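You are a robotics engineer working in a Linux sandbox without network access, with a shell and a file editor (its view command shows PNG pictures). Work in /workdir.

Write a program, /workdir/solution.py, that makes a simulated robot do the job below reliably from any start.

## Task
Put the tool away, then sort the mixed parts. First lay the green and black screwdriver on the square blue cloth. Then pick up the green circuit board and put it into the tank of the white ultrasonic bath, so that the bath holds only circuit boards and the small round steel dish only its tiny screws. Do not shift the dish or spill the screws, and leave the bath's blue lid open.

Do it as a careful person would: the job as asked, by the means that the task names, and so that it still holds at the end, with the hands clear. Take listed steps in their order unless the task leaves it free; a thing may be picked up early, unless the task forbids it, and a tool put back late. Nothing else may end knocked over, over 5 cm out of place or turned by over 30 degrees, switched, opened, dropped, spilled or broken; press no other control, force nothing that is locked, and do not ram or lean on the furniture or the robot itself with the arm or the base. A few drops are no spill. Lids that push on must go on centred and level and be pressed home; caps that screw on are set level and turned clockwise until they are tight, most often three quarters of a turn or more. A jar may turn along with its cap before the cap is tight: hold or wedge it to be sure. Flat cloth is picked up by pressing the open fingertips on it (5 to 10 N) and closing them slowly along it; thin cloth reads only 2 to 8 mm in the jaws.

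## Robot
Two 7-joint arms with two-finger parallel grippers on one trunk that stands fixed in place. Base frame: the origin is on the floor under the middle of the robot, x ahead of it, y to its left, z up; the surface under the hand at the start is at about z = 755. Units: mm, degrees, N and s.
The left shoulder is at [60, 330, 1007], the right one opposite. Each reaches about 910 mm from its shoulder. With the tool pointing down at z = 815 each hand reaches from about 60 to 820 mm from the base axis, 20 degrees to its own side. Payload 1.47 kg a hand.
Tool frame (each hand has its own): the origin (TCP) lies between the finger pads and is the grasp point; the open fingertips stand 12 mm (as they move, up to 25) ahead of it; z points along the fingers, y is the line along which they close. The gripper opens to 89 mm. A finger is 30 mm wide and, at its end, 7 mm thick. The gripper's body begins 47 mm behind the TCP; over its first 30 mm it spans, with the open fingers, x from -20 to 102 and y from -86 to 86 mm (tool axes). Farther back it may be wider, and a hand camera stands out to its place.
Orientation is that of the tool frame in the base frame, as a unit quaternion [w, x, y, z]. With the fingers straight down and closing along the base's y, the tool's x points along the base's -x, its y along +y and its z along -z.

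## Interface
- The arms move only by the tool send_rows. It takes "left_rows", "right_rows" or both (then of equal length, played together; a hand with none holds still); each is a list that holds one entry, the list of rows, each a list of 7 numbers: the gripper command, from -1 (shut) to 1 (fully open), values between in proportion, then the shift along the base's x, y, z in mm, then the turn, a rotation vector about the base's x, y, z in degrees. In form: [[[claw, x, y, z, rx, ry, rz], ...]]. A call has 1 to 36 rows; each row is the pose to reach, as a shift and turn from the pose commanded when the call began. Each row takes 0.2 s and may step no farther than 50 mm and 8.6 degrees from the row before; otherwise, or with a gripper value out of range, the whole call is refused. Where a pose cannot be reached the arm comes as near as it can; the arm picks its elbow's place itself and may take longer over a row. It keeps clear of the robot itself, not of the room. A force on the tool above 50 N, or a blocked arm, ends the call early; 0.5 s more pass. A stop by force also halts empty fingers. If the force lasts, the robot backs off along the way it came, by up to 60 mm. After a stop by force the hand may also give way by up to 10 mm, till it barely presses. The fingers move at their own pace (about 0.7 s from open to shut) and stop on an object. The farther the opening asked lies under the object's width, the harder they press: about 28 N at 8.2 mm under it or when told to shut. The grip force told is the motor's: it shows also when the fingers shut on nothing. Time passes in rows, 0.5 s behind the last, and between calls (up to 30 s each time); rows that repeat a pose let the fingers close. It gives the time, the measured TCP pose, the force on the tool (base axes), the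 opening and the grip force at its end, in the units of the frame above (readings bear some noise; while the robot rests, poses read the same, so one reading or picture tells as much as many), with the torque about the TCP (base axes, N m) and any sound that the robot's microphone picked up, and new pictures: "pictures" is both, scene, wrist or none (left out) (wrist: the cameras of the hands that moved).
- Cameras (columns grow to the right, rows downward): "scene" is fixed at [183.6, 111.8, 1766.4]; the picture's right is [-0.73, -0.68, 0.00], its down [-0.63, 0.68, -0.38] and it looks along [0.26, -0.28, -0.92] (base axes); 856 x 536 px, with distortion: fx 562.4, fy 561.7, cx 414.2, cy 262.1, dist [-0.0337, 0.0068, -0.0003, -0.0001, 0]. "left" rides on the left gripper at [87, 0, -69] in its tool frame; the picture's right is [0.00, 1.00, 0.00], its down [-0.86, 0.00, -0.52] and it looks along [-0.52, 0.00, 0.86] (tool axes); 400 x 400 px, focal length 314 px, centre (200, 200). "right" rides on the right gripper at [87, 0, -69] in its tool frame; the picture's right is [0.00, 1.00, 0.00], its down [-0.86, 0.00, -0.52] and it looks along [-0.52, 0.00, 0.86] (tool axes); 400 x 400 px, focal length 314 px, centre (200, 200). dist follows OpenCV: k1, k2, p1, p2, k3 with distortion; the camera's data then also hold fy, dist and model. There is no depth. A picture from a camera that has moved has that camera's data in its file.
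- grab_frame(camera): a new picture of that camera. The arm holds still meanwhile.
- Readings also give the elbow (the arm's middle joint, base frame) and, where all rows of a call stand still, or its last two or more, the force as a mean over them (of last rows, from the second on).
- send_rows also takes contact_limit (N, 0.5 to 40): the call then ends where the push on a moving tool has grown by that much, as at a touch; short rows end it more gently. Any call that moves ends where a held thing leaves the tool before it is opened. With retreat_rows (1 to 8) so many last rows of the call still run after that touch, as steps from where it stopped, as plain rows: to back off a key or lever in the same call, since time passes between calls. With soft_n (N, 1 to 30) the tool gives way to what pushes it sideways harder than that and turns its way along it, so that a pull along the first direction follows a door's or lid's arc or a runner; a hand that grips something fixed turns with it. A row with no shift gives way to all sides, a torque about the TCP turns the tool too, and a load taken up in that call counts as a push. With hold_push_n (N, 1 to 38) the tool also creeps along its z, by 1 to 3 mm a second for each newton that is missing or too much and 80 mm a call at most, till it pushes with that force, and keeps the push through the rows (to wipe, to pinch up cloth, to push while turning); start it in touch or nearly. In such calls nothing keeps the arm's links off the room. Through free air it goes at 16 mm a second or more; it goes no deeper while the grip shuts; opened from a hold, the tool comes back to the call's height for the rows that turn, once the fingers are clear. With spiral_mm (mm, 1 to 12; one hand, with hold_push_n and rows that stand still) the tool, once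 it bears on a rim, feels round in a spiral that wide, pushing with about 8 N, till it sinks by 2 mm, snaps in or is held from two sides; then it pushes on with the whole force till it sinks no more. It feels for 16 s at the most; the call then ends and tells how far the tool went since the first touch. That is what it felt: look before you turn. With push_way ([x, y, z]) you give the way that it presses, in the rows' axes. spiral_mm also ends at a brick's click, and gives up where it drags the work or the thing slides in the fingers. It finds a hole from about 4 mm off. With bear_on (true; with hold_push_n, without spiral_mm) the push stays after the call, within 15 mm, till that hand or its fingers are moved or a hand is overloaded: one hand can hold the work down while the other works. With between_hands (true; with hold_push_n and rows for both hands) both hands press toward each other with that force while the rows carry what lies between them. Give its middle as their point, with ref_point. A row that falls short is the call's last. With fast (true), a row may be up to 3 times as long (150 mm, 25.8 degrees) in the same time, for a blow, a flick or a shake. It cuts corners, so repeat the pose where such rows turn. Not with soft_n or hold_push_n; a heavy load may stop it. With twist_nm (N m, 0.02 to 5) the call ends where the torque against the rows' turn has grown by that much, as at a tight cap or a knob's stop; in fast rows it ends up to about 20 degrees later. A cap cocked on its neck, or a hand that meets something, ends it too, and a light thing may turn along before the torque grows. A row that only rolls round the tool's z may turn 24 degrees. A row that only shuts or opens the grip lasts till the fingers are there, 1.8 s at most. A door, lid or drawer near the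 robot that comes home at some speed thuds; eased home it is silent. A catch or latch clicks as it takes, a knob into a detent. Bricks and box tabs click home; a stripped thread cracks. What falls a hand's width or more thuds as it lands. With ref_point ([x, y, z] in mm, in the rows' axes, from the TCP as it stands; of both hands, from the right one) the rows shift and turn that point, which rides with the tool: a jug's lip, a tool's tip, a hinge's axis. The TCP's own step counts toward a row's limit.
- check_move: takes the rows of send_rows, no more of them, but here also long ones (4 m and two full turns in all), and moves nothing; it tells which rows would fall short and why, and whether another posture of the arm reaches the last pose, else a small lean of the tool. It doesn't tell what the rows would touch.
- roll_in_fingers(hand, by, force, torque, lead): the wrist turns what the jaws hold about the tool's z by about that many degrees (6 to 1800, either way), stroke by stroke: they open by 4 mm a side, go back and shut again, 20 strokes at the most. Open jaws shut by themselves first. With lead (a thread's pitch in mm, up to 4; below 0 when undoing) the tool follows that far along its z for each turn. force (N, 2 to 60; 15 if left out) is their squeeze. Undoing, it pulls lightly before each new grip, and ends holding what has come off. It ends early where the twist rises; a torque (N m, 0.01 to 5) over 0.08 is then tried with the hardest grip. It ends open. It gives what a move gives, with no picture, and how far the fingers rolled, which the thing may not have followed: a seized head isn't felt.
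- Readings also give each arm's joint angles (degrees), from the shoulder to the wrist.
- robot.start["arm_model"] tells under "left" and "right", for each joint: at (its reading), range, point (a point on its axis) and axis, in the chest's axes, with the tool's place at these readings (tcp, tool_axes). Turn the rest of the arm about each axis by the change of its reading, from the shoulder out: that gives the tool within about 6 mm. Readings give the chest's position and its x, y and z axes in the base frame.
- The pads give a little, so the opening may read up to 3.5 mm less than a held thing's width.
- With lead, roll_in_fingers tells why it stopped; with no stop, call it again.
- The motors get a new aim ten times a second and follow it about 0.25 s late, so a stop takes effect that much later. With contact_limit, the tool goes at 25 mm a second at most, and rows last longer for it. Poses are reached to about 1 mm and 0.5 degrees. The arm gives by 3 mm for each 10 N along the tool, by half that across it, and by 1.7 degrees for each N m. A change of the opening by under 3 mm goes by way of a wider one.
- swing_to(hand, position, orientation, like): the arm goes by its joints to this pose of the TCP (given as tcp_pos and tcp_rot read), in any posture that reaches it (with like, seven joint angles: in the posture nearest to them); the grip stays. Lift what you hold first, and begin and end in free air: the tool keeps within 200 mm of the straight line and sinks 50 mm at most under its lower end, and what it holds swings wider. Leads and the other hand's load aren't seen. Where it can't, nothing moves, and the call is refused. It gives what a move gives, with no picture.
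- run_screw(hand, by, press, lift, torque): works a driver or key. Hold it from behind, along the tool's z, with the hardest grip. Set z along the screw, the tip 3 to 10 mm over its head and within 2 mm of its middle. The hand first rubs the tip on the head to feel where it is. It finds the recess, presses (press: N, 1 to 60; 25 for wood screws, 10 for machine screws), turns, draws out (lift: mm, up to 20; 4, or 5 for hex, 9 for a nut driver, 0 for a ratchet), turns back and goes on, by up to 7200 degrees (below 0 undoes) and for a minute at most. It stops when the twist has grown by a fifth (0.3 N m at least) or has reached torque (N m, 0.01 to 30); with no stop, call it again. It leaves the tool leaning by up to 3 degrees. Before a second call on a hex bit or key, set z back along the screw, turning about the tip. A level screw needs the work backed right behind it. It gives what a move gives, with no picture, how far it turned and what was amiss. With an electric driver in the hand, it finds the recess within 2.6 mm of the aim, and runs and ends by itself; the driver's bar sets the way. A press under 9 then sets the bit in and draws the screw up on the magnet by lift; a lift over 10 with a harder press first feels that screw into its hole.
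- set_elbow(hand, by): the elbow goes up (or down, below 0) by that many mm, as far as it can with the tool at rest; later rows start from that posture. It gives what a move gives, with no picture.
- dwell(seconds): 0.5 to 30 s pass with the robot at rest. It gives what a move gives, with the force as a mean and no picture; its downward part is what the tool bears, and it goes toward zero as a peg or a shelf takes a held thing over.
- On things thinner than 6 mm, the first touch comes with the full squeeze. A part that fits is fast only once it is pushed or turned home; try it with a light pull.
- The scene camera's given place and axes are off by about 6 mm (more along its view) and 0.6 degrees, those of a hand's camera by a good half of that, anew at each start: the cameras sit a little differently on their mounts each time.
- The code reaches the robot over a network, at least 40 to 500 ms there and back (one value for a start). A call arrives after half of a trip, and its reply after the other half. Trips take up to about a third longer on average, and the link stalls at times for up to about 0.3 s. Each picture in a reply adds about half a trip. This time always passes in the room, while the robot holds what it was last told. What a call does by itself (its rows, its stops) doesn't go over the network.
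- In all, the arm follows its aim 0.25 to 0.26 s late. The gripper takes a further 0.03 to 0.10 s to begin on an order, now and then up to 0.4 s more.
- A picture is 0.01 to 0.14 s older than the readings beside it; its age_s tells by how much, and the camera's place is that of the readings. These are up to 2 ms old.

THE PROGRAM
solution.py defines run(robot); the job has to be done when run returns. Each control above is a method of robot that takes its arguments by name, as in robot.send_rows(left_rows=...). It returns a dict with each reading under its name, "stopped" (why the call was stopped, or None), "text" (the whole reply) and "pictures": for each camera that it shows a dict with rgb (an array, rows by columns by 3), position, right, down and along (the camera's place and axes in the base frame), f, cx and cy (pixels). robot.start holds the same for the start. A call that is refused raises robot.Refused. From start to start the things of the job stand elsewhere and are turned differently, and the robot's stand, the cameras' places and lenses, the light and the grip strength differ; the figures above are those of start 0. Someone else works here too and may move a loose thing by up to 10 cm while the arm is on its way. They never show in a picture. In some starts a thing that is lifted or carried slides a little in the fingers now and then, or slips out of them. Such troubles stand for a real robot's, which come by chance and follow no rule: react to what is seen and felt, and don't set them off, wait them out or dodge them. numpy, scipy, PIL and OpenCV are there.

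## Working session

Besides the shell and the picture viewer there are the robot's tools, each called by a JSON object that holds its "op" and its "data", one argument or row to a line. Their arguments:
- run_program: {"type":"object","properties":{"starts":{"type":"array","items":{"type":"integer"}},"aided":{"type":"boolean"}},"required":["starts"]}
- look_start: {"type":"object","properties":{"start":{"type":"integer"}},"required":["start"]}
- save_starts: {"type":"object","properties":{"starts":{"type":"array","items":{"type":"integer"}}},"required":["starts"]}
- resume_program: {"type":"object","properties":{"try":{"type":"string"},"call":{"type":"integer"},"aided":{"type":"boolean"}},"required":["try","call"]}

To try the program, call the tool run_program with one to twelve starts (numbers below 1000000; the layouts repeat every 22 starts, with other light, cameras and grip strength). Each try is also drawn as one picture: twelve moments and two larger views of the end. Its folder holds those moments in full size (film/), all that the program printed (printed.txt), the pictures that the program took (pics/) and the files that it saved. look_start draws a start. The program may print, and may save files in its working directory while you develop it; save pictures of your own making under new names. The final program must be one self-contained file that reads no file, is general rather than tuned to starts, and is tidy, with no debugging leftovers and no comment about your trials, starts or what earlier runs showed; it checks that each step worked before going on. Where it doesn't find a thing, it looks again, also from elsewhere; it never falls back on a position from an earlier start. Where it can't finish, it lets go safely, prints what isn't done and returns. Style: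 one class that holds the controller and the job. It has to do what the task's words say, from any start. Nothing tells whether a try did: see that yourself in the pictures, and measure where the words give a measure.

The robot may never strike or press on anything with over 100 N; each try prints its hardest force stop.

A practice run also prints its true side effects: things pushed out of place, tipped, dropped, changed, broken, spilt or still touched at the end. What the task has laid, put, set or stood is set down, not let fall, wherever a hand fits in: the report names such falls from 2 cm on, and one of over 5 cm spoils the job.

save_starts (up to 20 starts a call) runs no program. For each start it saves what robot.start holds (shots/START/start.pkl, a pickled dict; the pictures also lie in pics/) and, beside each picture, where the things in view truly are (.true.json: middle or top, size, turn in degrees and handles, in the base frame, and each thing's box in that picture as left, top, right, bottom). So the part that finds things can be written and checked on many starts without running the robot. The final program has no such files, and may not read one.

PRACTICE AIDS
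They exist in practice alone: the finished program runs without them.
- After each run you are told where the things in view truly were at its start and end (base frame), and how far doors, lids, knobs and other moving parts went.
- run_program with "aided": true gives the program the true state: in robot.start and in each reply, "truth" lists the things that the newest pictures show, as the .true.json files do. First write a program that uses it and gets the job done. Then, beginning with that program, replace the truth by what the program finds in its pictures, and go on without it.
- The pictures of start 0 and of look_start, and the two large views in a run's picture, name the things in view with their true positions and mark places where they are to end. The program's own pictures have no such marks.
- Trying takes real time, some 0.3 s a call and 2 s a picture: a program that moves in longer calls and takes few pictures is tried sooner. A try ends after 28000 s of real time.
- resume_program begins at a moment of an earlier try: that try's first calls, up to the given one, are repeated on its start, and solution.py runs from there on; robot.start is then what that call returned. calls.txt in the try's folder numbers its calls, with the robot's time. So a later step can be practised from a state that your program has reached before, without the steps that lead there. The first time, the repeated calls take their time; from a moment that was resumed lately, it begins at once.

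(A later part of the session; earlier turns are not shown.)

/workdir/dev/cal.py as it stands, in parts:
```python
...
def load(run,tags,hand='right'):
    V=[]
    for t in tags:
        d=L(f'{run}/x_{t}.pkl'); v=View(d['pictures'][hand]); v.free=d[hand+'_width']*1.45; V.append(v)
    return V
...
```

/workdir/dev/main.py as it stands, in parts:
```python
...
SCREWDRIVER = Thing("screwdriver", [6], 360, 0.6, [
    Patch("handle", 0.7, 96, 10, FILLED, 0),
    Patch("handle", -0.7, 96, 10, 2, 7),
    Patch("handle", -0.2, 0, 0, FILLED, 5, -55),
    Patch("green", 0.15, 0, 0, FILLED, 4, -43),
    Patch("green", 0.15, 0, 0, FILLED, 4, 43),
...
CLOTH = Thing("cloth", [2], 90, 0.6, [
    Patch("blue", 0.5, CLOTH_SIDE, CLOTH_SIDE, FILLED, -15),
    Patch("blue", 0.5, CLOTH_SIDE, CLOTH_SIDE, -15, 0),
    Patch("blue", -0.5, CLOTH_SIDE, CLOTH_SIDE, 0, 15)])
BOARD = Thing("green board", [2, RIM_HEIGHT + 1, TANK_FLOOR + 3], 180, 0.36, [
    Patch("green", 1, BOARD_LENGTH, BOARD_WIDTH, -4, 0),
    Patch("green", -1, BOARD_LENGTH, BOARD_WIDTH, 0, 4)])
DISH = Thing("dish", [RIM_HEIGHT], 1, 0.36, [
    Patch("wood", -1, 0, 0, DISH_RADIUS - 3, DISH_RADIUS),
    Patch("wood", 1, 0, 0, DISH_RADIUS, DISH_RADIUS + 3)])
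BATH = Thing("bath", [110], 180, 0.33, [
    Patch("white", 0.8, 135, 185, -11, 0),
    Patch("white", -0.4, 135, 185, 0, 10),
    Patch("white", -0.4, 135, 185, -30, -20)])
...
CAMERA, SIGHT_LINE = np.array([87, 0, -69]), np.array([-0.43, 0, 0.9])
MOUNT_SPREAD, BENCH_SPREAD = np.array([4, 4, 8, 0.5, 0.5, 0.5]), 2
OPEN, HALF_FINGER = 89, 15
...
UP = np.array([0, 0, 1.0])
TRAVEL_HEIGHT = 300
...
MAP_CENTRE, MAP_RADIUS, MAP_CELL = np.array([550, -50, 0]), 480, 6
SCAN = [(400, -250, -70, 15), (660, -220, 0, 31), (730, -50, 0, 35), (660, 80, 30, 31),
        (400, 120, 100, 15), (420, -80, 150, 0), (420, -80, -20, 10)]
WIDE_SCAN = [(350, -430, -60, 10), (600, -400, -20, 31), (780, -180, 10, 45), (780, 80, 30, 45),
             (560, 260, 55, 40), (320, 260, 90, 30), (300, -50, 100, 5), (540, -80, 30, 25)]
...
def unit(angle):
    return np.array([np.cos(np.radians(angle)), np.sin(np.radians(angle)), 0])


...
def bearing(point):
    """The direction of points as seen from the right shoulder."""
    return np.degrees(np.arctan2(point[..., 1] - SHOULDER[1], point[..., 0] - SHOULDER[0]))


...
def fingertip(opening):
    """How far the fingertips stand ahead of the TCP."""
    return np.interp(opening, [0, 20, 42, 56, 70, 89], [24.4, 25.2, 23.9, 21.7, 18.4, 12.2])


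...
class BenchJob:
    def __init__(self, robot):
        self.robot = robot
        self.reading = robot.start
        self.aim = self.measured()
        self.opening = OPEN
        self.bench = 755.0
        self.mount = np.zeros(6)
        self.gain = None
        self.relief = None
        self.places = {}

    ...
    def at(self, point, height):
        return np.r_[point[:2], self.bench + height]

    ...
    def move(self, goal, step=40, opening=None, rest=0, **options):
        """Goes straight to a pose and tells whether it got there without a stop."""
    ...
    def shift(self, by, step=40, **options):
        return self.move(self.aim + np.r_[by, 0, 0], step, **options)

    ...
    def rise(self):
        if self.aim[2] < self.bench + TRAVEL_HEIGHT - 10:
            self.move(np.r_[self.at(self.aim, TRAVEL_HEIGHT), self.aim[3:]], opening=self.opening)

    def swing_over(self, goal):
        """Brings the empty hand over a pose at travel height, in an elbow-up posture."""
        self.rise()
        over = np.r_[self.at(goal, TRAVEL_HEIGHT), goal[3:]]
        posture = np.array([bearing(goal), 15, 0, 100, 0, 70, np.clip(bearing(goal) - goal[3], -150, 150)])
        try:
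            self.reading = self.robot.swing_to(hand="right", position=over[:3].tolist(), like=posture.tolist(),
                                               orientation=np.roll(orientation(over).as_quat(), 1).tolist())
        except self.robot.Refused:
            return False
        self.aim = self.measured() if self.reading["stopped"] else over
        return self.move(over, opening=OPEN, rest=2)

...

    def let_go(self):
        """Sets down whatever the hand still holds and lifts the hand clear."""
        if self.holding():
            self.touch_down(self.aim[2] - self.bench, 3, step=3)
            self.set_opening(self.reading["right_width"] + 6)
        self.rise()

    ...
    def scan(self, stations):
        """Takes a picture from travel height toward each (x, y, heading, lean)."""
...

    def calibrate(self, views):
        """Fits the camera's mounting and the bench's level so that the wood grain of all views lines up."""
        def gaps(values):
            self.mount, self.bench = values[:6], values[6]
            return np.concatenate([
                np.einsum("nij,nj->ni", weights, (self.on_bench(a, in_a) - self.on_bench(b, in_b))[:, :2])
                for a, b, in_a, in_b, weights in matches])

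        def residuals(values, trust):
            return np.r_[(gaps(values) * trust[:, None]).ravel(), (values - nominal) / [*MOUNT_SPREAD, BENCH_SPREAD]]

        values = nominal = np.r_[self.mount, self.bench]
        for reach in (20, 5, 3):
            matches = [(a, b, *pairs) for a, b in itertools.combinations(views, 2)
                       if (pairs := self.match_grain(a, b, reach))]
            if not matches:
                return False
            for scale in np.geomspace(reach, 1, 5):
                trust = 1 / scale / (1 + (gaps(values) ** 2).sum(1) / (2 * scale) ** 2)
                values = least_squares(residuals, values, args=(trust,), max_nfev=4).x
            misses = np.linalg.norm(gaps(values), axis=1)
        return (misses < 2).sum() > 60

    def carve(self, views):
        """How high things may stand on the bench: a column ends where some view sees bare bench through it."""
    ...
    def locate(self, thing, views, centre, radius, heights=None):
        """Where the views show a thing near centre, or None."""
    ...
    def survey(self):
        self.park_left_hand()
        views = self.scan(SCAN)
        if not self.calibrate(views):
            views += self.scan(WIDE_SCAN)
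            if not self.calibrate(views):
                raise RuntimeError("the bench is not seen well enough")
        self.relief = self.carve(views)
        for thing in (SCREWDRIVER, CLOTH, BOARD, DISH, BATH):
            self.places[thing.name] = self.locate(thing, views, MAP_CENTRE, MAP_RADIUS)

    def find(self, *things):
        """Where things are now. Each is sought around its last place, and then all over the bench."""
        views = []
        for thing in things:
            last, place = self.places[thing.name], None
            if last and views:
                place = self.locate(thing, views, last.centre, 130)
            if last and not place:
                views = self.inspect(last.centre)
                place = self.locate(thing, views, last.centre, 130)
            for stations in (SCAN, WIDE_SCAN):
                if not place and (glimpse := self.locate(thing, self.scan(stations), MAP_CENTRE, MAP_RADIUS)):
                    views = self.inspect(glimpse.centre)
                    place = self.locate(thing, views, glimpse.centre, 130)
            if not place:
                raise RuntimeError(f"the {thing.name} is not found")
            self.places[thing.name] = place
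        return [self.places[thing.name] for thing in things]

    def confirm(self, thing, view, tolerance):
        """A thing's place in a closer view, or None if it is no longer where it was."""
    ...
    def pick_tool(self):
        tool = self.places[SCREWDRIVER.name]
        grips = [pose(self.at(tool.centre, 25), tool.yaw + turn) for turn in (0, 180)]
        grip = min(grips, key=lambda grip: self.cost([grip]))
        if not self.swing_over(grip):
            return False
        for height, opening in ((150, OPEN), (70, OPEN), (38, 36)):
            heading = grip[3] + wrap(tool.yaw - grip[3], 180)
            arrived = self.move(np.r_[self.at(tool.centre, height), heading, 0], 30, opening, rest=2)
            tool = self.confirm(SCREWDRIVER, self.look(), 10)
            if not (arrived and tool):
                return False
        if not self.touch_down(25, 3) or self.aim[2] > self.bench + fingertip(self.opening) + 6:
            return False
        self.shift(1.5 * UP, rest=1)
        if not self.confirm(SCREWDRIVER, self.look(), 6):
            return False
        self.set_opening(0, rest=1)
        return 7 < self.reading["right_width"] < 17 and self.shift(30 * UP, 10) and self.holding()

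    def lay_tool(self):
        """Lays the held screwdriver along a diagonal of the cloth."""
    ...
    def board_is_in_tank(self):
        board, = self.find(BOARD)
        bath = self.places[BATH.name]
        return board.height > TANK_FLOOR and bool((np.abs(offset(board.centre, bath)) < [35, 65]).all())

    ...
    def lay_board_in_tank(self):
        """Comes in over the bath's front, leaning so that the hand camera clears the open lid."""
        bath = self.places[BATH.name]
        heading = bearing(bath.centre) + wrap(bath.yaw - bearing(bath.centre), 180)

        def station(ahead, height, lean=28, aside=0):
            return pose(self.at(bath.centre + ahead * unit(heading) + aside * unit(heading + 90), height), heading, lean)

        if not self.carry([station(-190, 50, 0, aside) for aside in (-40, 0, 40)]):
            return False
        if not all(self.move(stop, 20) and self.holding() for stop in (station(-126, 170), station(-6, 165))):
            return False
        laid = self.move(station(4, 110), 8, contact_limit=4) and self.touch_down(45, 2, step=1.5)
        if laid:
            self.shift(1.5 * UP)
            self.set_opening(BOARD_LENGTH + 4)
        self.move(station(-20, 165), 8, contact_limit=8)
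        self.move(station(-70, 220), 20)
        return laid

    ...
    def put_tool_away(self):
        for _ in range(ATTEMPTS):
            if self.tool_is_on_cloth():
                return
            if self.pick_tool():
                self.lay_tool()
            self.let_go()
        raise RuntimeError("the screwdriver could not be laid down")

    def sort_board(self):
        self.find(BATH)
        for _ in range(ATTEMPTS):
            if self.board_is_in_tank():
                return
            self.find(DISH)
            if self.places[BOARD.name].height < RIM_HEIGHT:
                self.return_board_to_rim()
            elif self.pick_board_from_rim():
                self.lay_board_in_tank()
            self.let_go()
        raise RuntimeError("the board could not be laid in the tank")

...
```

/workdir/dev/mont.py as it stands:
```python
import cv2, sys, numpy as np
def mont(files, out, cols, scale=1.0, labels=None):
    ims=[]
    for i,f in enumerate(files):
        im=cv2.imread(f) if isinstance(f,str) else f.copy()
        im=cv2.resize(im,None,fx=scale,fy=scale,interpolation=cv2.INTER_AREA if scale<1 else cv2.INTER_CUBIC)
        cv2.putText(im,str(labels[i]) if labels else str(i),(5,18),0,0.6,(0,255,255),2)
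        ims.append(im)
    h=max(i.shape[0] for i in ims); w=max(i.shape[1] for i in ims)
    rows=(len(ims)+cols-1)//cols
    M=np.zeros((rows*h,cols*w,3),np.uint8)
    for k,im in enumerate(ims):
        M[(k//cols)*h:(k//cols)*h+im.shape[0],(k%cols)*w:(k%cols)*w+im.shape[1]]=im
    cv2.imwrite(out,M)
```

```bash
cd /workdir; cat > dev/sm.py <<'E'
import sys,pickle; sys.path.insert(0,'dev')
from mont import mont
D=pickle.load(open(sys.argv[1]+'/snaps.pkl','rb')); ks=[]
for a in sys.argv[2:]:
    ks+=list(range(int(a.split('-')[0]),int(a.split('-')[-1])+1))
ks=[k for k in ks if k<len(D['views'])]
mont([D['views'][k]['rgb'][:,:,::-1] for k in ks],'dev/m1.png',min(4,len(ks)),1 if len(ks)<9 else .8,ks)
E
grep -v "^ *[0-9.]* *snap" runs/017_start100/log.txt | awk '!/move/ || /NO/ || !/\[ *[0-9-]+ +[0-9-]+ +105[0-9] /' | cut -c1-150 | head -120; grep -A12 "> board_is_in_tank" runs/017_start100/log.txt | grep snap | tr '\n' ' '
```

```text
  40.0 > calibrate
  40.0 < calibrate True [ -0.1   4.8   0.1   0.2   0.    0.1 757.3]
  40.0 match screwdriver 7 [457.5 -81.  763.3] 301 6 1.0
  40.0 match cloth 7 [ 620.  -106.   759.3] -1 2 0.94
  40.0 match green board 7 [478.5  89.5 759.3] 149 2 0.25
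  40.0 match green board 7 [481.5  84.5 773.3] 141 16 0.56
  40.0 match green board 7 [475.   95.  814.3] 146 57 0.17
  40.0 match dish 7 [478.5  80.  772.3] -5 15 0.57
  40.0 match bath 7 [798.  -39.  867.3] 0 110 0.48
  40.0 > tool_is_on_cloth
  58.3  match screwdriver 3 [457.5 -81.5 763.3] 301 6 1.02
  58.3  match cloth 3 [ 620.  -106.   759.3] -1 2 0.93
  58.3 < tool_is_on_cloth False 
  58.3 > pick_tool
  66.8  move [458 -82 907 121   0] ok err [-1.2 -2.1 -0.9 -0.1  0. ] q [ 30   3   1 123   0  53 -89] w 88.9 F [-0.2, 0.4, 0.2]  
  66.8  match screwdriver 1 [458.5 -82.  763.3] 301 6 1.04
  70.0  move [458 -82 827 121   0] ok err [ 0.6 -2.2  2.3 -0.1  0. ] q [ 30  11   2 128   0  41 -89] w 88.9 F [0.5, -0.2, 0.5]  
  70.0  match screwdriver 1 [458.5 -82.5 763.3] 301 6 1.02
  73.2  move [458 -82 795 121   0] ok err [ 0.5 -0.5  0.7 -0.1 -0.1] q [ 33  16  -1 128   0  36 -90] w 35.8 F [1.0, 0.2, 0.6]  
  73.2  match screwdriver 1 [458.5 -82.5 763.3] 301 6 1.01
  77.5  move [458 -82 770 121   0] NO err [-0.3  0.   9.1 -0.1 -0.1] q [ 33  18  -1 129   0  34 -89] w 35.8 F [-0.3, 0.3, -0.1] ose now lies on the ro
  78.8  move [458 -82 781 121   0] ok err [0.  0.  0.6 0.  0. ] q [ 33  18  -1 129   0  34 -89] w 35.8 F [-0.9, 1.0, 0.2]  
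  78.8  match screwdriver 1 [458.5 -82.5 763.3] 301 6 1.0
  81.9  move [458 -82 781 121   0] ok err [0.  0.  0.6 0.  0. ] q [ 33  18  -1 129   0  34 -89] w 12.1 F [-0.5, 0.6, -0.5]  
  83.7  move [458 -82 811 121   0] ok err [-1.1  0.8  0.   0.   0. ] q [ 32  14   0 128   0  38 -89] w 12.1 F [-0.4, -0.1, 0.3]  
  83.7 < pick_tool True 
  83.7 > lay_tool
  83.7  > carry
  85.5   move [534 -89 811 127   0] ok err [-0.3 -0.6 -1.1 -0.1  0.2] q [  27   24    0  113    0   43 -101] w 0.0 F [-0.4, 0.2, -0.4]  
  85.5  < carry False 
  85.5 < lay_tool False 
  85.5 > let_go
  86.6  move [ 534  -89 1057  127    0] NO err [   2.4   -0.  -243.6   -0.2    0. ] q [  27   23    0  113    0   43 -100] w 0.0 F [0.7, -0.3, 2.7] ng
  86.6 < let_go  
  86.6 > tool_is_on_cloth
 104.0  match screwdriver 3 [508.5 -90.  763.3] 305 6 1.02
 104.0  match cloth 3 [ 620.  -106.   759.3] -1 2 0.93
 104.0 < tool_is_on_cloth False 
 104.0 > pick_tool
 112.7  move [508 -90 907 -55   0] ok err [ 1.5  0.  -1.5  0.2 -0.2] q [ 33  11  -5 114   1  55  82] w 88.5 F [0.0, 0.7, 0.8]  
 112.7  match screwdriver 1 [509.  -89.  763.3] 305 6 1.03
 116.0  move [509 -89 827 -55   0] ok err [-1.6 -0.3 -0.2  0.2 -0.2] q [ 32  18  -4 119   2  43  81] w 88.5 F [0.2, -0.1, 0.5]  
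 116.0  match screwdriver 1 [508.5 -88.  763.3] 305 6 1.02
 119.2  move [508 -88 795 -55   0] ok err [ 0.1 -0.4  0.   0.2 -0.3] q [ 32  22  -4 119   3  39  81] w 35.8 F [-0.2, -0.1, -0.7]  
 119.2  match screwdriver 1 [508.  -87.5 763.3] 305 6 1.07
 123.5  move [508 -88 770 -55   0] NO err [-0.2 -0.4  9.4  0.2 -0.3] q [ 32  24  -4 119   3  37  81] w 35.8 F [0.1, -0.1, -0.1] ose now lies on the ro
 124.9  move [508 -88 781 -55   0] ok err [ 0.2 -0.2 -0.5  0.   0. ] q [ 32  24  -4 119   3  37  81] w 35.8 F [0.6, -0.5, 0.0]  
 124.9  match screwdriver 1 [508.  -87.5 763.3] 305 6 1.05
 128.0  move [508 -88 781 -55   0] ok err [ 0.2 -0.1 -0.5  0.   0. ] q [ 32  24  -4 119   3  37  81] w 11.9 F [0.2, -0.4, -0.7]  
 129.7  move [508 -88 811 -55   0] ok err [0.3 1.4 0.2 0.  0. ] q [ 32  20  -4 119   2  41  81] w 11.9 F [-0.6, -0.6, 0.2]  
 129.7 < pick_tool True 
 129.7 > lay_tool
 129.7  > carry
 135.5   move [ 570 -103  811  134    0] ok err [ 0.9 -0.4 -1.2 -0.2  0.2] q [  0  31  27 106 -18  47 -98] w 11.9 F [-0.1, -0.2, -0.5]  
 137.2   move [ 631 -117  811  134    0] ok err [-0.7  0.4 -1.4 -0.3  0.3] q [   1   40   25   92  -19   53 -102] w 11.9 F [-0.7, -0.4, -0.2]  
 137.2  < carry True 
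 141.3  move [ 631 -117  766  134    0] NO err [ 0.7  0.4 19.1 -0.3  0.3] q [   1   42   24   92  -20   51 -101] w 11.9 F [0.7, -0.1, 0.2] ose now lie
 143.6  move [ 632 -117  786  134    0] ok err [-0.2  0.2  0.2  0.   0. ] q [   1   42   24   92  -20   51 -101] w 17.8 F [-0.1, 0.1, 0.3]  
 145.8  move [ 632 -117  836  134    0] ok err [-0.4 -1.2  0.3  0.   0. ] q [   0   37   26   90  -18   56 -102] w 17.8 F [-0.2, 0.0, -1.3]  
 145.8 < lay_tool True 
 145.8 > let_go
 147.9 < let_go  
 147.9 > tool_is_on_cloth
 162.1  match screwdriver 3 [ 630.  -113.5  763.3] 134 6 0.98
 162.1  match cloth 3 [ 619.  -106.   759.3] 0 2 0.89
 162.1 < tool_is_on_cloth True 
 176.7 match bath 3 [797.  -39.  867.3] 0 110 0.53
 176.7 > board_is_in_tank
 192.1  match green board 3 [481.5  84.  759.3] 141 2 0.42
 192.1  match green board 3 [481.   84.5 773.3] 141 16 0.64
 192.1  match green board 3 [484.   84.5 814.3] 140 57 0.29
 192.1 < board_is_in_tank False 
 205.8 match dish 3 [478.5  80.  772.3] -5 15 0.64
 205.8 > pick_board_from_rim
 213.8  move [499 105 817  51   0] ok err [ 0.  -0.6  1.   0.   0. ] q [44 38  1 89 -1 53 -6] w 78.1 F [0.5, 0.6, 0.3]  
 213.8  match green board 1 [481.5  85.5 773.3] 141 16 0.71
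 213.8  match dish 1 [479.5  82.  772.3] -5 15 0.7
 216.3  move [500 107 802  51   0] ok err [ 0.7 -0.8  0.3  0.   0.1] q [44 39  2 89 -1 52 -6] w 78.1 F [0.7, -0.3, 1.5]  
 217.8  move [500 107 802  51   0] ok err [-0.7  0.8  0.7  0.   0.1] q [44 39  2 89 -1 52 -5] w 78.1 F [-0.9, 0.0, 0.2]  
 219.5  move [500 107 802  51   0] ok err [ 0.4  0.2 -1.6  0.   0.1] q [44 40  2 89 -1 52 -6] w 78.1 F [0.0, -1.0, 0.4]  
 221.0  move [500 107 802  51   0] ok err [-0.7 -0.1  0.4  0.   0.1] q [44 39  2 89 -1 52 -5] w 78.1 F [-0.1, 0.6, 0.0]  
 223.6  move [500 107 782  51   0] ok err [-0.2  0.2  1.8  0.   0.1] q [44 41  2 89 -1 50 -5] w 78.1 F [0.0, -0.3, 0.2]  
 225.1  move [500 107 782  51   0] ok err [-0.1  0.2 -0.2  0.   0.1] q [44 41  2 89 -1 49 -5] w 78.1 F [0.3, -0.8, 0.6]  
 227.3  move [500 107 782  51   0] ok err [ 0.   0.2 -0.1  0.   0.1] q [44 41  2 89 -1 49 -5] w 62.2 F [0.1, 0.1, 0.0]  
 228.7  move [500 107 784  51   0] ok err [-0.2  0.  -0.4  0.   0.1] q [44 41  2 89 -1 50 -5] w 62.2 F [-0.5, 0.1, 0.0]  
 230.8  move [511 121 784  51   0] ok err [ 0.3 -0.5 -0.8  0.1  0.1] q [44 45  2 83 -2 52 -5] w 62.2 F [-0.8, 0.8, -0.1]  
 232.3  move [511 121 782  51   0] ok err [-0.4  0.  -0.7  0.1  0.1] q [44 45  2 83 -2 52 -5] w 62.2 F [-0.3, 0.9, 1.0]  
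 234.3  move [511 121 782  51   0] ok err [-0.8 -0.1 -1.2  0.1 -0. ] q [44 45  2 83 -2 52 -5] w 73.8 F [0.4, 0.3, -0.4]  
 234.3 < pick_board_from_rim False 
 234.3 > let_go
 236.8 < let_go  
 236.8 > board_is_in_tank
 249.0  match green board 3 [492.5  99.  759.3] 142 2 0.53
 249.0  match green board 3 [491.5  99.  773.3] 142 16 0.79
 249.0  match green board 3 [493.   96.5 814.3] 141 57 0.26
 249.0 < board_is_in_tank False 
 261.6 match dish 3 [478.5  80.  772.3] -5 15 0.49
 261.6 > pick_board_from_rim
 270.3  move [498 105 817  52   0] ok err [ 0.8 -2.4 -0.2 -0.  -0.1] q [43 38  2 90 -2 53 -6] w 77.6 F [0.0, 0.7, 0.0]  
 270.3  match green board 1 [491.5  99.5 773.3] 142 16 0.83
 270.3  match dish 1 [479.   81.5 772.3] -5 15 0.52
 272.9  move [499 107 802  52   0] ok err [ 0.1 -1.3  0.9 -0.   0.1] q [43 39  2 89 -2 52 -6] w 77.6 F [0.6, 0.1, 0.1]  
 274.4  move [499 107 802  52   0] ok err [-0.2  0.1 -0.7 -0.   0.1] q [43 39  2 89 -2 51 -6] w 77.6 F [0.4, -0.2, 0.3]  
 277.0  move [499 107 782  52   0] ok err [ 0.1  1.6 -0.3 -0.  -0.1] q [43 41  2 89 -2 49 -6] w 77.6 F [-0.2, -1.0, -0.2]  
 278.6  move [499 107 782  52   0] ok err [ 0.4  0.9 -0.2 -0.   0.1] q [43 41  2 89 -2 49 -6] w 77.6 F [0.2, -0.3, -0.2]  
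 280.2  move [499 107 782  52   0] ok err [-0.3 -0.6 -0.2 -0.   0.1] q [43 41  2 90 -2 49 -6] w 77.6 F [-0.6, 0.2, 0.2]  
 282.1  move [499 107 782  52   0] ok err [-0.3 -0.6 -0.2 -0.   0.1] q [43 41  2 90 -2 49 -6] w 62.0 F [0.3, -0.5, 0.0]  
 284.4  move [499 107 806  52   0] ok err [-0.4 -1.4 -1.  -0.   0.1] q [43 39  2 89 -2 52 -6] w 62.0 F [0.3, 0.2, 0.2]  
 284.4 < pick_board_from_rim True 
 284.4 > lay_board_in_tank
 284.4  > carry
 287.5   move [393 -46 806   0   0] ok err [-1.8 -2.2  1.7  0.2  0.1] q [ 47   9  -7 136   2  35  39] w 62.0 F [0.5, 0.2, 0.1]  
 290.7   move [607 -39 807   0   0] ok err [-0.1 -2.5 -1.1  0.3  0. ] q [ 36  39 -10  89   8  52  22] w 62.0 F [0.7, 0.6, 0.0]  
 290.7  < carry True 
 293.3  move [671 -39 927   0  28] ok err [ 0.3 -0.1  0.7 -0.   0.2] q [ 46  28 -21  98  -7  31  35] w 62.0 F [0.0, -0.1, -0.4]  
 296.0  move [791 -39 922   0  28] ok err [ 0.7 -1.9 -0.5 -0.   0.1] q [ 32  52 -15  58   0  45  25] w 62.0 F [-0.3, 0.5, 0.2]  
 299.2  move [801 -39 867   0  28] ok err [-0.7 -0.4 -1.  -0.   0.1] q [ 31  58 -14  57   0  40  26] w 61.3 F [0.5, 0.4, 0.7]  
 304.7  move [801 -39 822   0  28] NO err [-0.7 -1.8 14.8 -0.1  0.1] q [ 31  60 -14  58   0  37  27] w 61.3 F [-0.4, 0.7, -0.2] ose now lies on the ro
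 305.9  move [800 -41 839   0  28] ok err [ 0.2 -0.1  0.6  0.   0. ] q [ 31  60 -14  58   0  37  26] w 61.3 F [-0.3, 0.8, 0.1]  
 308.1  move [800 -41 839   0  28] ok err [ 0.2 -0.1  0.6  0.   0. ] q [ 31  60 -14  58   0  37  26] w 65.7 F [-0.4, 0.7, -0.4]  
 182.5  snap 27  188.1  snap 28  192.1  snap 29  196.5 snap 30  241.1  snap 34  244.9  snap 35  249.0  snap 36  253.3 snap 37  322.2  snap 41  326.0  snap 42  329.8  snap 43  335.4  snap 44 
```

```bash
cd /workdir; grep "match" runs/017_start100/log.txt | tail -9; grep "match" runs/017_start101/log.txt | tail -9 | head -3; sed -n '/> pick_tool/,/< lay_tool/p' runs/017_start101/log.txt | grep -A3 "> carry" | cut -c1-120;  python dev/sm.py runs/017_start100 41-43 46
```

```text
 329.8  match green board 3 [480.5  75.5 759.3] 35 2 0.0
 329.8  match green board 3 [479.5  79.  773.3] 45 16 0.0
 329.8  match green board 3 [473.   82.  814.3] 51 57 0.0
 365.3  match green board 7 [ 615.5 -339.5  759.3] 148 2 0.2
 365.3  match green board 7 [ 612.5 -338.5  773.3] 110 16 0.21
 365.3  match green board 7 [796.5 -40.5 814.3] 89 57 0.3
 401.2  match green board 8 [ 611.5 -319.5  759.3] 83 2 0.28
 401.2  match green board 8 [ 612.5 -321.5  773.3] 63 16 0.31
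 401.2  match green board 8 [ 607.  -325.   814.3] 69 57 0.33
 254.3  match green board 3 [582.5 -34.  757.2] 119 2 0.05
 254.3  match green board 3 [579.  -35.  771.2] 129 16 0.06
 254.3  match green board 3 [580.5 -28.5 812.2] 131 57 0.08
  74.1  > carry
  77.3   move [489 -77 811  41   0] ok err [1.3 2.3 1.2 0.1 0.2] q [ 21  19  10 121  -5  40  -7] w 11.8 F [-0.1, 0.7, -1
  80.3   move [610 -95 811 134   0] ok err [ 1.1  0.5  0.9 -0.   0.1] q [   4   37   23   94  -18   52 -100] w 11.8 F [0
  80.3  < carry True 
```

View /workdir/dev/m1.png

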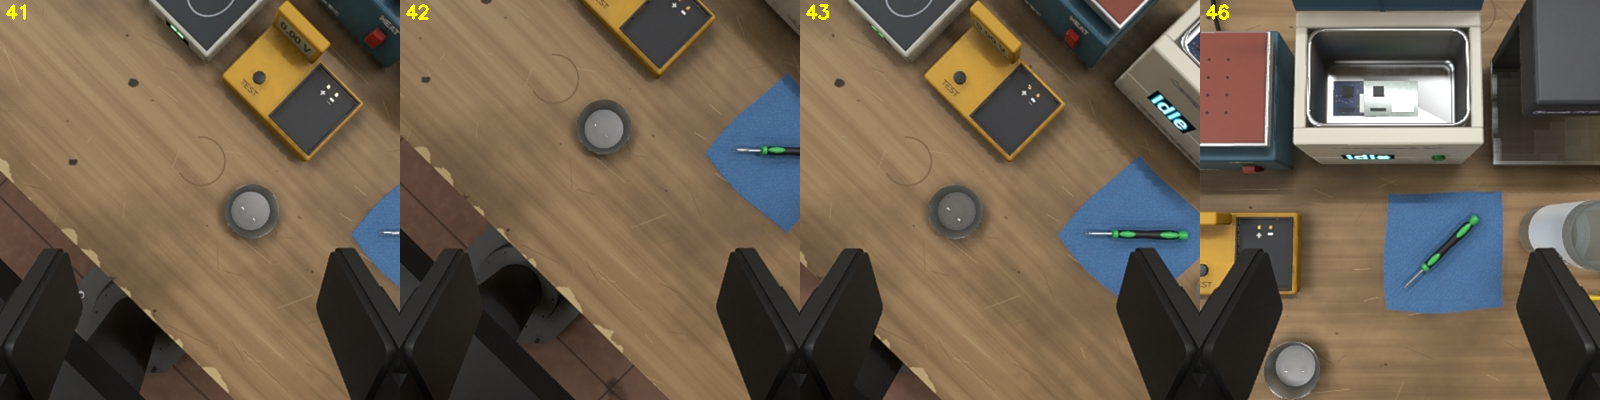

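```bash
cd /workdir; python - <<'E'
s=open('dev/main.py').read()
def rep(a,b):
    global s
    assert s.count(a)==1,(s.count(a),a)
    s=s.replace(a,b)
rep('''MOUNT_SPREAD, BENCH_SPREAD = np.array([4, 4, 8, 0.5, 0.5, 0.5]), 2''','''MOUNT_SPREAD = [4, 4, 8, 0.5, 0.5, 0.5]''')
rep('''        self.relief = None
''','''        self.overview = []
        self.felt_levels = []
        self.relief = None
''')
rep('''        if self.aim[2] < self.bench + TRAVEL_HEIGHT - 10:
            self.move(np.r_[self.at(self.aim, TRAVEL_HEIGHT), self.aim[3:]], opening=self.opening)
''','''        """Goes up to travel height, drawing the hand in where straight up is out of reach."""
        for inward in (0, 0, 40, 40):
            if self.aim[2] < self.bench + TRAVEL_HEIGHT - 20:
                self.move(np.r_[self.at(self.aim, TRAVEL_HEIGHT) - inward * unit(bearing(self.aim)), self.aim[3:]])
        return self.aim[2] >= self.bench + TRAVEL_HEIGHT - 20
''')
rep('''        self.rise()
        over =''','''        if not self.rise():
            raise RuntimeError("the hand cannot be raised")
        over =''')
rep('''    def calibrate(self, views):
        """Fits the camera's mounting and the bench's level so that the wood grain of all views lines up."""''','''    def calibrate(self, level, spread):
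        """Fits the camera's mounting, and the bench's level within a spread, so that the views' wood grain lines up."""''')
rep('''[*MOUNT_SPREAD, BENCH_SPREAD]''','''[*MOUNT_SPREAD, spread]''')
rep('''        values = nominal = np.r_[self.mount, self.bench]
''','''        values, nominal = np.r_[self.mount, self.bench], np.r_[np.zeros(6), level]
''')
rep('''itertools.combinations(views, 2)''','''itertools.combinations(self.overview, 2)''')
rep('''        views = self.scan(SCAN)
        if not self.calibrate(views):
            views += self.scan(WIDE_SCAN)
            if not self.calibrate(views):
                raise RuntimeError("the bench is not seen well enough")
        self.relief = self.carve(views)
        for thing in (SCREWDRIVER, CLOTH, BOARD, DISH, BATH):
            self.places[thing.name] = self.locate(thing, views, MAP_CENTRE, MAP_RADIUS)
''','''        for stations in (SCAN, WIDE_SCAN):
            self.overview += self.scan(stations)
            if self.calibrate(self.bench, 1.5):
                break
        else:
            raise RuntimeError("the bench is not seen well enough")
        self.relief = self.carve(self.overview)
        for thing in (SCREWDRIVER, CLOTH, BOARD, DISH, BATH):
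            self.places[thing.name] = self.locate(thing, self.overview, MAP_CENTRE, MAP_RADIUS)
''')
rep('''        self.shift(1.5 * UP, rest=1)
''','''        self.felt_levels.append(self.aim[2] - fingertip(self.opening))
        self.shift(1.5 * UP, rest=1)
''')
rep('''    def let_go(self):
        """Sets down whatever the hand still holds and lifts the hand clear."""
''','''    def let_go(self, thing=None):
        """Sets down whatever the hand still holds and lifts it clear. The thing handled is next sought here."""
        if thing:
            self.places[thing.name] = self.places[thing.name]._replace(centre=self.aim[:3])
''')
rep('''                self.lay_tool()
            self.let_go()''','''                self.lay_tool()
            self.let_go(SCREWDRIVER)''')
rep('''                self.lay_board_in_tank()
            self.let_go()''','''                self.lay_board_in_tank()
            self.let_go(BOARD)''')
rep('''        self.move(station(-20, 165), 8, contact_limit=8)
        self.move(station(-70, 220), 20)
''','''        self.move(station(-20, 165), 8, contact_limit=8)
''')
rep('''        board, = self.find(BOARD)
''','''        board, _ = self.find(BOARD, DISH)
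''')
rep('''            self.find(DISH)
''','')
rep('''        self.find(BATH)
''','''        if self.felt_levels:
            self.calibrate(min(self.felt_levels), 0.1)
        self.find(BATH)
''')
open('dev/main.py','w').write(s)
E
cat dev/main.py dev/tail.py > solution.py; python -c "import solution"
```

```text
(no output)
```

{"op": "run_program", "data": {
  "starts": [102,103,104]
}}

```text
start 102: the program ran to its end; ended at 263 s after 182 calls; force stops 0; side effects: none; picture: runs/018_start102/film.png
truly, at the start (base frame, mm): green precision screwdriver middle [430.0, -318.0, 761.0], turned -47.0 degrees; blue cleaning cloth middle [622.0, -107.0, 756.0]; green circuit board middle [482.0, 85.0, 772.0], turned 141.0 degrees; ultrasonic bath middle [800.0, -40.0, 810.0], turned -90.0 degrees; blue bottle cap middle [645.0, -235.0, 938.0], turned -90.0 degrees; distilled water bottle middle [645.0, -235.0, 849.0], turned -90.0 degrees; yellow mask brush middle [563.0, -269.0, 758.0], turned -92.0 degrees; steel screw dish middle [480.0, 80.0, 763.0], turned 90.0 degrees; solder mask tin middle [610.0, -330.0, 764.0], turned -90.0 degrees; test button middle [600.0, 190.0, 775.0], slid to -0.0 (shut 0.0, open 2.0)
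truly, at the end (base frame, mm): green precision screwdriver middle [621.0, -105.0, 762.0], turned -46.0 degrees; blue cleaning cloth middle [622.0, -107.0, 756.0]; green circuit board middle [803.0, -39.0, 813.0], turned 91.0 degrees; ultrasonic bath middle [800.0, -40.0, 810.0], turned -90.0 degrees; blue bottle cap middle [645.0, -235.0, 938.0], turned -90.0 degrees; distilled water bottle middle [645.0, -235.0, 849.0], turned -90.0 degrees; bath start button middle [732.0, -95.0, 809.0], slid to -0.0 (shut 0.0, open 2.0); steel screw dish middle [480.0, 80.0, 763.0], turned 90.0 degrees; yellow mask brush middle [563.0, -269.0, 758.0], turned -92.0 degrees; solder mask tin middle [610.0, -330.0, 764.0], turned -90.0 degrees; blue circuit board middle [800.0, -5.0, 810.0], turned 90.0 degrees; battery tester middle [620.0, 150.0, 782.0], turned -90.0 degrees; bath lid middle [885.0, -40.0, 934.0], turned to 105.0 degrees (shut 0.0, open 105.0); heat switch middle [722.0, 124.0, 790.0], turned to -12.0 degrees (shut -12.0, open 12.0); uv start button middle [800.0, -340.0, 895.0], slid to -0.0 (shut 0.0, open 2.0); test button middle [600.0, 190.0, 775.0], slid to -0.0 (shut 0.0, open 2.0)
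truly, parts that move: test button slides from 0 (shut) to 2 (open) mm: -0 at the start, -0 to -0 on the way, -0 at the end; press lid turns from 0 (shut) to 110 (open) degrees: -4 at the start, -4 to -4 on the way, -4 at the end; uv start button slides from 0 (shut) to 2 (open) mm: -0 at the start, -0 to -0 on the way, -0 at the end; bath start button slides from 0 (shut) to 2 (open) mm: -0 at the start, -0 to -0 on the way, -0 at the end; bath lid turns from 0 (shut) to 105 (open) degrees: 105 at the start, 105 to 105 on the way, 105 at the end; heat switch turns from -12 (shut) to 12 (open) degrees: -12 at the start, -12 to -12 on the way, -12 at the end; top bench pedestal drawer slides from 0 (shut) to 455 (open) mm: 0 at the start, 0 to 0 on the way, 0 at the end
Not done: the green board in the bath (the green board is not found).

start 103: the program ran to its end; ended at 285 s after 208 calls; force stops 0; side effects: none; picture: runs/018_start103/film.png
truly, at the start (base frame, mm): green precision screwdriver middle [301.0, -293.0, 761.0], turned 115.0 degrees; blue cleaning cloth middle [572.0, -157.0, 756.0]; green circuit board middle [432.0, 35.0, 772.0], turned 141.0 degrees; ultrasonic bath middle [750.0, -90.0, 810.0], turned -90.0 degrees; steel screw dish middle [430.0, 30.0, 763.0], turned 90.0 degrees; blue bottle cap middle [595.0, -285.0, 938.0], turned -90.0 degrees; test button middle [550.0, 140.0, 775.0], slid to -0.0 (shut 0.0, open 2.0); battery tester middle [570.0, 100.0, 782.0], turned -90.0 degrees; heat switch middle [672.0, 74.0, 790.0], turned to -12.0 degrees (shut -12.0, open 12.0); wireless charging pad middle [580.0, 250.0, 770.0], turned -90.0 degrees; distilled water bottle middle [595.0, -285.0, 849.0],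 turned -90.0 degrees
truly, at the end (base frame, mm): green precision screwdriver middle [572.0, -155.0, 762.0], turned 134.0 degrees; blue cleaning cloth middle [572.0, -158.0, 756.0]; green circuit board middle [748.0, -90.0, 813.0], turned 94.0 degrees; ultrasonic bath middle [750.0, -90.0, 810.0], turned -90.0 degrees; distilled water bottle middle [595.0, -285.0, 849.0], turned -90.0 degrees; bath start button middle [682.0, -145.0, 809.0], slid to -0.0 (shut 0.0, open 2.0); steel screw dish middle [430.0, 30.0, 763.0], turned 90.0 degrees; blue circuit board middle [750.0, -55.0, 810.0], turned 90.0 degrees; bath lid middle [835.0, -90.0, 934.0], turned to 105.0 degrees (shut 0.0, open 105.0); battery tester middle [570.0, 100.0, 782.0], turned -90.0 degrees; heat switch middle [672.0, 74.0, 790.0], turned to -12.0 degrees (shut -12.0, open 12.0); yellow mask brush middle [513.0, -319.0, 758.0], turned -92.0 degrees; test button middle [550.0, 140.0, 775.0], slid to -0.0 (shut 0.0, open 2.0); press lid middle [590.0, 415.0, 790.0], turned to -4.0 degrees (shut 0.0, open 110.0); solder mask tin middle [560.0, -380.0, 764.0], turned -90.0 degrees; uv curing lamp middle [750.0, -320.0, 825.0], turned -90.0 degrees
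truly, parts that move: test button slides from 0 (shut) to 2 (open) mm: -0 at the start, -0 to -0 on the way, -0 at the end; heat switch turns from -12 (shut) to 12 (open) degrees: -12 at the start, -12 to -12 on the way, -12 at the end; press lid turns from 0 (shut) to 110 (open) degrees: -4 at the start, -4 to -4 on the way, -4 at the end; bath start button slides from 0 (shut) to 2 (open) mm: -0 at the start, -0 to -0 on the way, -0 at the end; uv start button slides from 0 (shut) to 2 (open) mm: -0 at the start, -0 to -0 on the way, -0 at the end; bath lid turns from 0 (shut) to 105 (open) degrees: 105 at the start, 105 to 105 on the way, 105 at the end; top bench pedestal drawer slides from 0 (shut) to 455 (open) mm: 0 at the start, 0 to 0 on the way, 0 at the end
Not done: the green board in the bath (the green board is not found).

start 104: the program ran to its end; ended at 207 s after 136 calls; force stops 0; side effects: none; picture: runs/018_start104/film.png
truly, at the start (base frame, mm): green precision screwdriver middle [422.0, -82.0, 761.0], turned 115.0 degrees; blue cleaning cloth middle [572.0, -107.0, 756.0]; green circuit board middle [432.0, 85.0, 772.0], turned 141.0 degrees; ultrasonic bath middle [750.0, -40.0, 810.0], turned -90.0 degrees; blue bottle cap middle [595.0, -235.0, 938.0], turned -90.0 degrees; distilled water bottle middle [595.0, -235.0, 849.0], turned -90.0 degrees; steel screw dish middle [430.0, 80.0, 763.0], turned 90.0 degrees; yellow mask brush middle [513.0, -269.0, 758.0], turned -92.0 degrees; test button middle [550.0, 190.0, 775.0], slid to -0.0 (shut 0.0, open 2.0); solder mask tin middle [560.0, -330.0, 764.0], turned -90.0 degrees; battery tester middle [570.0, 150.0, 782.0], turned -90.0 degrees; wireless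 charging pad middle [580.0, 300.0, 770.0], turned -90.0 degrees; uv start button middle [750.0, -340.0, 895.0], slid to -0.0 (shut 0.0, open 2.0); heat switch middle [672.0, 124.0, 790.0], turned to -12.0 degrees (shut -12.0, open 12.0); bath start button middle [682.0, -95.0, 809.0], slid to -0.0 (shut 0.0, open 2.0)
truly, at the end (base frame, mm): green precision screwdriver middle [572.0, -105.0, 762.0], turned 134.0 degrees; blue cleaning cloth middle [572.0, -107.0, 756.0]; green circuit board middle [769.0, -40.0, 812.0], turned 91.0 degrees; ultrasonic bath middle [750.0, -40.0, 810.0], turned -90.0 degrees; steel screw dish middle [430.0, 80.0, 763.0], turned 91.0 degrees; battery tester middle [570.0, 150.0, 782.0], turned -90.0 degrees; test button middle [550.0, 190.0, 775.0], slid to -0.0 (shut 0.0, open 2.0); heat switch middle [672.0, 124.0, 790.0], turned to -12.0 degrees (shut -12.0, open 12.0); distilled water bottle middle [595.0, -235.0, 849.0], turned -90.0 degrees; bath lid middle [835.0, -40.0, 934.0], turned to 105.0 degrees (shut 0.0, open 105.0); press lid middle [589.0, 465.0, 790.0], turned to -4.0 degrees (shut 0.0, open 110.0); wireless charging pad middle [580.0, 300.0, 770.0], turned -90.0 degrees; screen warming plate middle [750.0, 190.0, 798.0], turned -90.0 degrees; bonding press middle [583.0, 465.0, 777.0], turned -90.0 degrees
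truly, parts that move: test button slides from 0 (shut) to 2 (open) mm: -0 at the start, -0 to -0 on the way, -0 at the end; uv start button slides from 0 (shut) to 2 (open) mm: -0 at the start, -0 to -0 on the way, -0 at the end; heat switch turns from -12 (shut) to 12 (open) degrees: -12 at the start, -12 to -12 on the way, -12 at the end; bath start button slides from 0 (shut) to 2 (open) mm: -0 at the start, -0 to -0 on the way, -0 at the end; press lid turns from 0 (shut) to 110 (open) degrees: -4 at the start, -4 to -4 on the way, -4 at the end; bath lid turns from 0 (shut) to 105 (open) degrees: 105 at the start, 105 to 105 on the way, 105 at the end; top bench pedestal drawer slides from 0 (shut) to 455 (open) mm: 0 at the start, 0 to 0 on the way, 0 at the end
Done: the screwdriver lies on the cloth and the green board in the bath.
```

```bash
cd /workdir; for r in 102 103 104; do grep "< calib" runs/018_start$r/log.txt; sed -n '/> lay_board/,$p' runs/018_start$r/log.txt | awk '!/move/ || /NO/ || !/\[ *[0-9-]+ +[0-9-]+ +105[0-9] /' | cut -c1-130 | head -28 | grep -v "match green board 3.* \(2\|16\) 0"; done | grep -v "[<>] \(carry\|let_go\)"; python - <<'E'
import pickle,sys,re; sys.path.insert(0,'dev')
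from mont import mont
ims=[]
for r in (102,103,104):
    D=pickle.load(open('runs/018_start%d/snaps.pkl'%r,'rb')); t=open('runs/018_start%d/log.txt'%r).read(); t=t[t.index('< lay_board'):]
    k=int(re.search(r'snap (\d+)',t).group(1)); ims+=[D['views'][i]['rgb'][:,:,::-1] for i in range(k,k+3)]
mont(ims,'dev/m1.png',3,1)
E
```

```text
  30.8 < calibrate True [  0.2   4.5   5.3   0.1  -0.   -0.2 755.1]
 104.1 < calibrate True [  0.2   4.5   5.3   0.1  -0.   -0.2 755.1]
 175.4 > lay_board_in_tank
 178.1   move [396 -47 804   0   0] ok err [ 0.6 -0.   0.1  0.1  0.1] q [ 49  10  -8 135   3  35  38] w 61.8 F [-0.4, -0.3, 0.0]  
 180.9   move [611 -39 805   0   0] ok err [-1.   0.3  0.1  0.2  0. ] q [34 40 -8 88  7 53 24] w 61.8 F [-0.2, -0.5, -0.5]  
 182.9  move [675 -39 925   0  28] ok err [-0.9  0.7  0.6  0.1  0.2] q [ 46  29 -21  97  -7  31  34] w 61.8 F [0.0, 0.0, -0.2]  
 184.9  move [795 -39 920   0  28] ok err [-0.4  0.2 -0.1  0.1  0. ] q [ 32  54 -15  56   0  46  25] w 61.8 F [0.6, -0.2, 0.9]  
 187.8  move [805 -39 865   0  28] ok err [-0.5 -0.2  0.8  0.1  0.1] q [ 31  60 -14  54   1  41  26] w 62.1 F [0.3, 0.2, 0.2]  
 192.2  move [805 -39 820   0  28] NO err [-0.5  0.3 21.2  0.1  0.1] q [ 31  61 -14  55   1  39  26] w 62.1 F [0.4, -0.5, -0.5] os
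 193.0  move [804 -39 843   0  28] ok err [ 0.  -0.2 -0.8  0.   0. ] q [ 31  61 -14  55   1  39  26] w 62.1 F [-0.6, -0.2, -0.5]  
 194.6  move [804 -39 843   0  28] ok err [-0.4 -0.1 -0.1  0.   0. ] q [ 31  61 -14  55   1  39  26] w 65.6 F [0.0, 0.4, 0.1]  
 198.4  move [781 -39 920   0  28] ok err [-0.3 -0.5 -0.   0.1  0.1] q [ 33  50 -15  63   0  43  26] w 65.6 F [0.4, -0.2, 1.1]  
 198.4 < lay_board_in_tank True 
 199.9 > board_is_in_tank
 203.7  snap 31
 207.2  snap 32
 210.8  snap 33
 210.8  match green board 3 [805.  -38.  812.1] 89 57 0.28
 215.5  snap 34
 219.0  snap 35
 221.8  snap 36
 224.8  snap 37
 228.3  snap 38
 231.4  snap 39
  31.2 < calibrate True [  3.6   2.   -1.4   0.    0.    0.2 755.5]
 133.2 < calibrate True [  3.6   2.   -1.3   0.    0.1   0.2 755.3]
 199.9 > lay_board_in_tank
 201.9   move [344 -38 804  25   0] ok err [ 0.1 -0.7 -0.6 -0.1 -0.2] q [ 48   5  -2 142   0  34  20] w 61.7 F [-0.5, 1.1, 0.1]  
 204.9   move [ 559 -130  805    0    0] ok err [-0.7  1.6 -0.6 -0.1  0.1] q [ 34  26 -13 112   9  43  16] w 61.7 F [-0.1, 0.8, 1.
 207.1  move [623 -90 925   0  28] ok err [-0.9  0.9 -0.8  0.2 -0.1] q [ 47  16 -23 115 -13  25  37] w 61.7 F [-1.2, -0.1, -0.7]  
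 209.0  move [743 -90 920   0  28] ok err [ 0.3  0.2  0.1 -0.   0.1] q [ 34  37 -16  85  -2  33  24] w 61.7 F [0.2, 0.0, 0.9]  
 211.8  move [753 -90 865   0  28] ok err [-0.9  0.5 -0.5 -0.1  0.2] q [ 33  43 -15  85  -2  27  25] w 61.7 F [-0.1, -0.3, 0.0]  
 216.4  move [753 -90 820   0  28] NO err [ 0.4  0.6 17.  -0.1  0.2] q [ 32  45 -15  85  -1  25  25] w 61.7 F [0.0, 0.2, 0.5] ose 
 217.2  move [753 -89 839   0  28] ok err [-0.3  0.  -0.6  0.1  0. ] q [ 32  45 -15  85  -2  25  25] w 61.7 F [-0.1, 0.0, 0.2]  
 218.8  move [753 -89 839   0  28] ok err [-0.3 -0.2  0.2  0.1  0. ] q [ 32  45 -15  85  -2  25  25] w 65.4 F [0.0, 0.2, 0.0]  
 222.7  move [729 -90 920   0  28] ok err [-0.8  0.6 -0.7 -0.1 -0.2] q [ 35  34 -16  89  -3  32  25] w 65.4 F [-0.3, 0.3, -0.4]  
 222.7 < lay_board_in_tank True 
 224.2 > board_is_in_tank
 227.5  snap 38
 230.4  snap 39
 233.9  snap 40
 233.9  match green board 3 [748.  -89.5 812.3] 93 57 0.28
 238.3  snap 41
 241.6  snap 42
 244.1  snap 43
 247.5  snap 44
 251.6  snap 45
 254.6  snap 46
  30.9 < calibrate True [ -2.   -0.4   1.8   0.2  -0.1  -0.  756.5]
  91.5 < calibrate True [ -2.2  -0.8   2.3   0.2  -0.   -0.  755.3]
 163.8 > lay_board_in_tank
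 166.5   move [347 -48 804   0   0] ok err [-0.4  0.1  0.1 -0.  -0.2] q [ 50   4  -5 142   1  34  44] w 62.2 F [0.4, 0.1, -0.1]  
 169.3   move [561 -40 805   0   0] ok err [ 1.9 -0.3 -1.1  0.2  0. ] q [ 38  33 -10 101   7  47  25] w 62.2 F [0.0, -0.1, -0.1]  
 171.4  move [625 -40 925   0  28] ok err [-0.3 -0.5 -0.5  0.   0. ] q [ 50  21 -22 108 -14  28  42] w 62.2 F [0.2, -0.1, -0.3]  
 173.6  move [745 -40 920   0  28] ok err [-0.6  0.5  0.6  0.   0. ] q [ 36  41 -15  77  -4  38  29] w 62.2 F [0.5, -0.4, -0.4]  
 176.4  move [755 -40 865   0  28] ok err [-0.9  0.3  0.6  0.   0. ] q [ 35  47 -15  76  -3  32  30] w 62.2 F [0.2, 0.1, 0.1]  
 179.0  move [755 -40 820   0  28] NO err [-0.6  0.3 34.7  0.  -0.1] q [ 35  48 -15  76  -3  32  30] w 62.2 F [-0.4, -0.3, 0.4] os
 179.8  move [754 -40 856   0  28] ok err [ 0.2  0.2 -0.7  0.   0.1] q [ 35  48 -15  76  -3  32  30] w 62.2 F [0.4, 0.4, -1.0]  
 181.4  move [754 -40 856   0  28] ok err [ 0.2  0.2 -0.6  0.   0.1] q [ 35  48 -15  76  -3  32  30] w 66.2 F [0.5, 0.3, 0.2]  
 184.7  move [731 -40 920   0  28] ok err [0.4 0.6 0.1 0.  0. ] q [ 38  39 -16  81  -5  36  30] w 66.2 F [0.7, 0.3, 0.2]  
 184.7 < lay_board_in_tank True 
 186.3 > board_is_in_tank
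 189.6  snap 28
 193.0  snap 29
 196.6  snap 30
 196.6  match green board 3 [770.  -40.5 812.3] 91 57 0.52
 196.6  match dish 3 [473.   95.  770.3] -5 15 0.2
 201.3  snap 31
 204.1  snap 32
 206.9  snap 33
 206.9  match dish 3 [431.5  79.5 770.3] -5 15 0.76
 206.9 < board_is_in_tank True 
```

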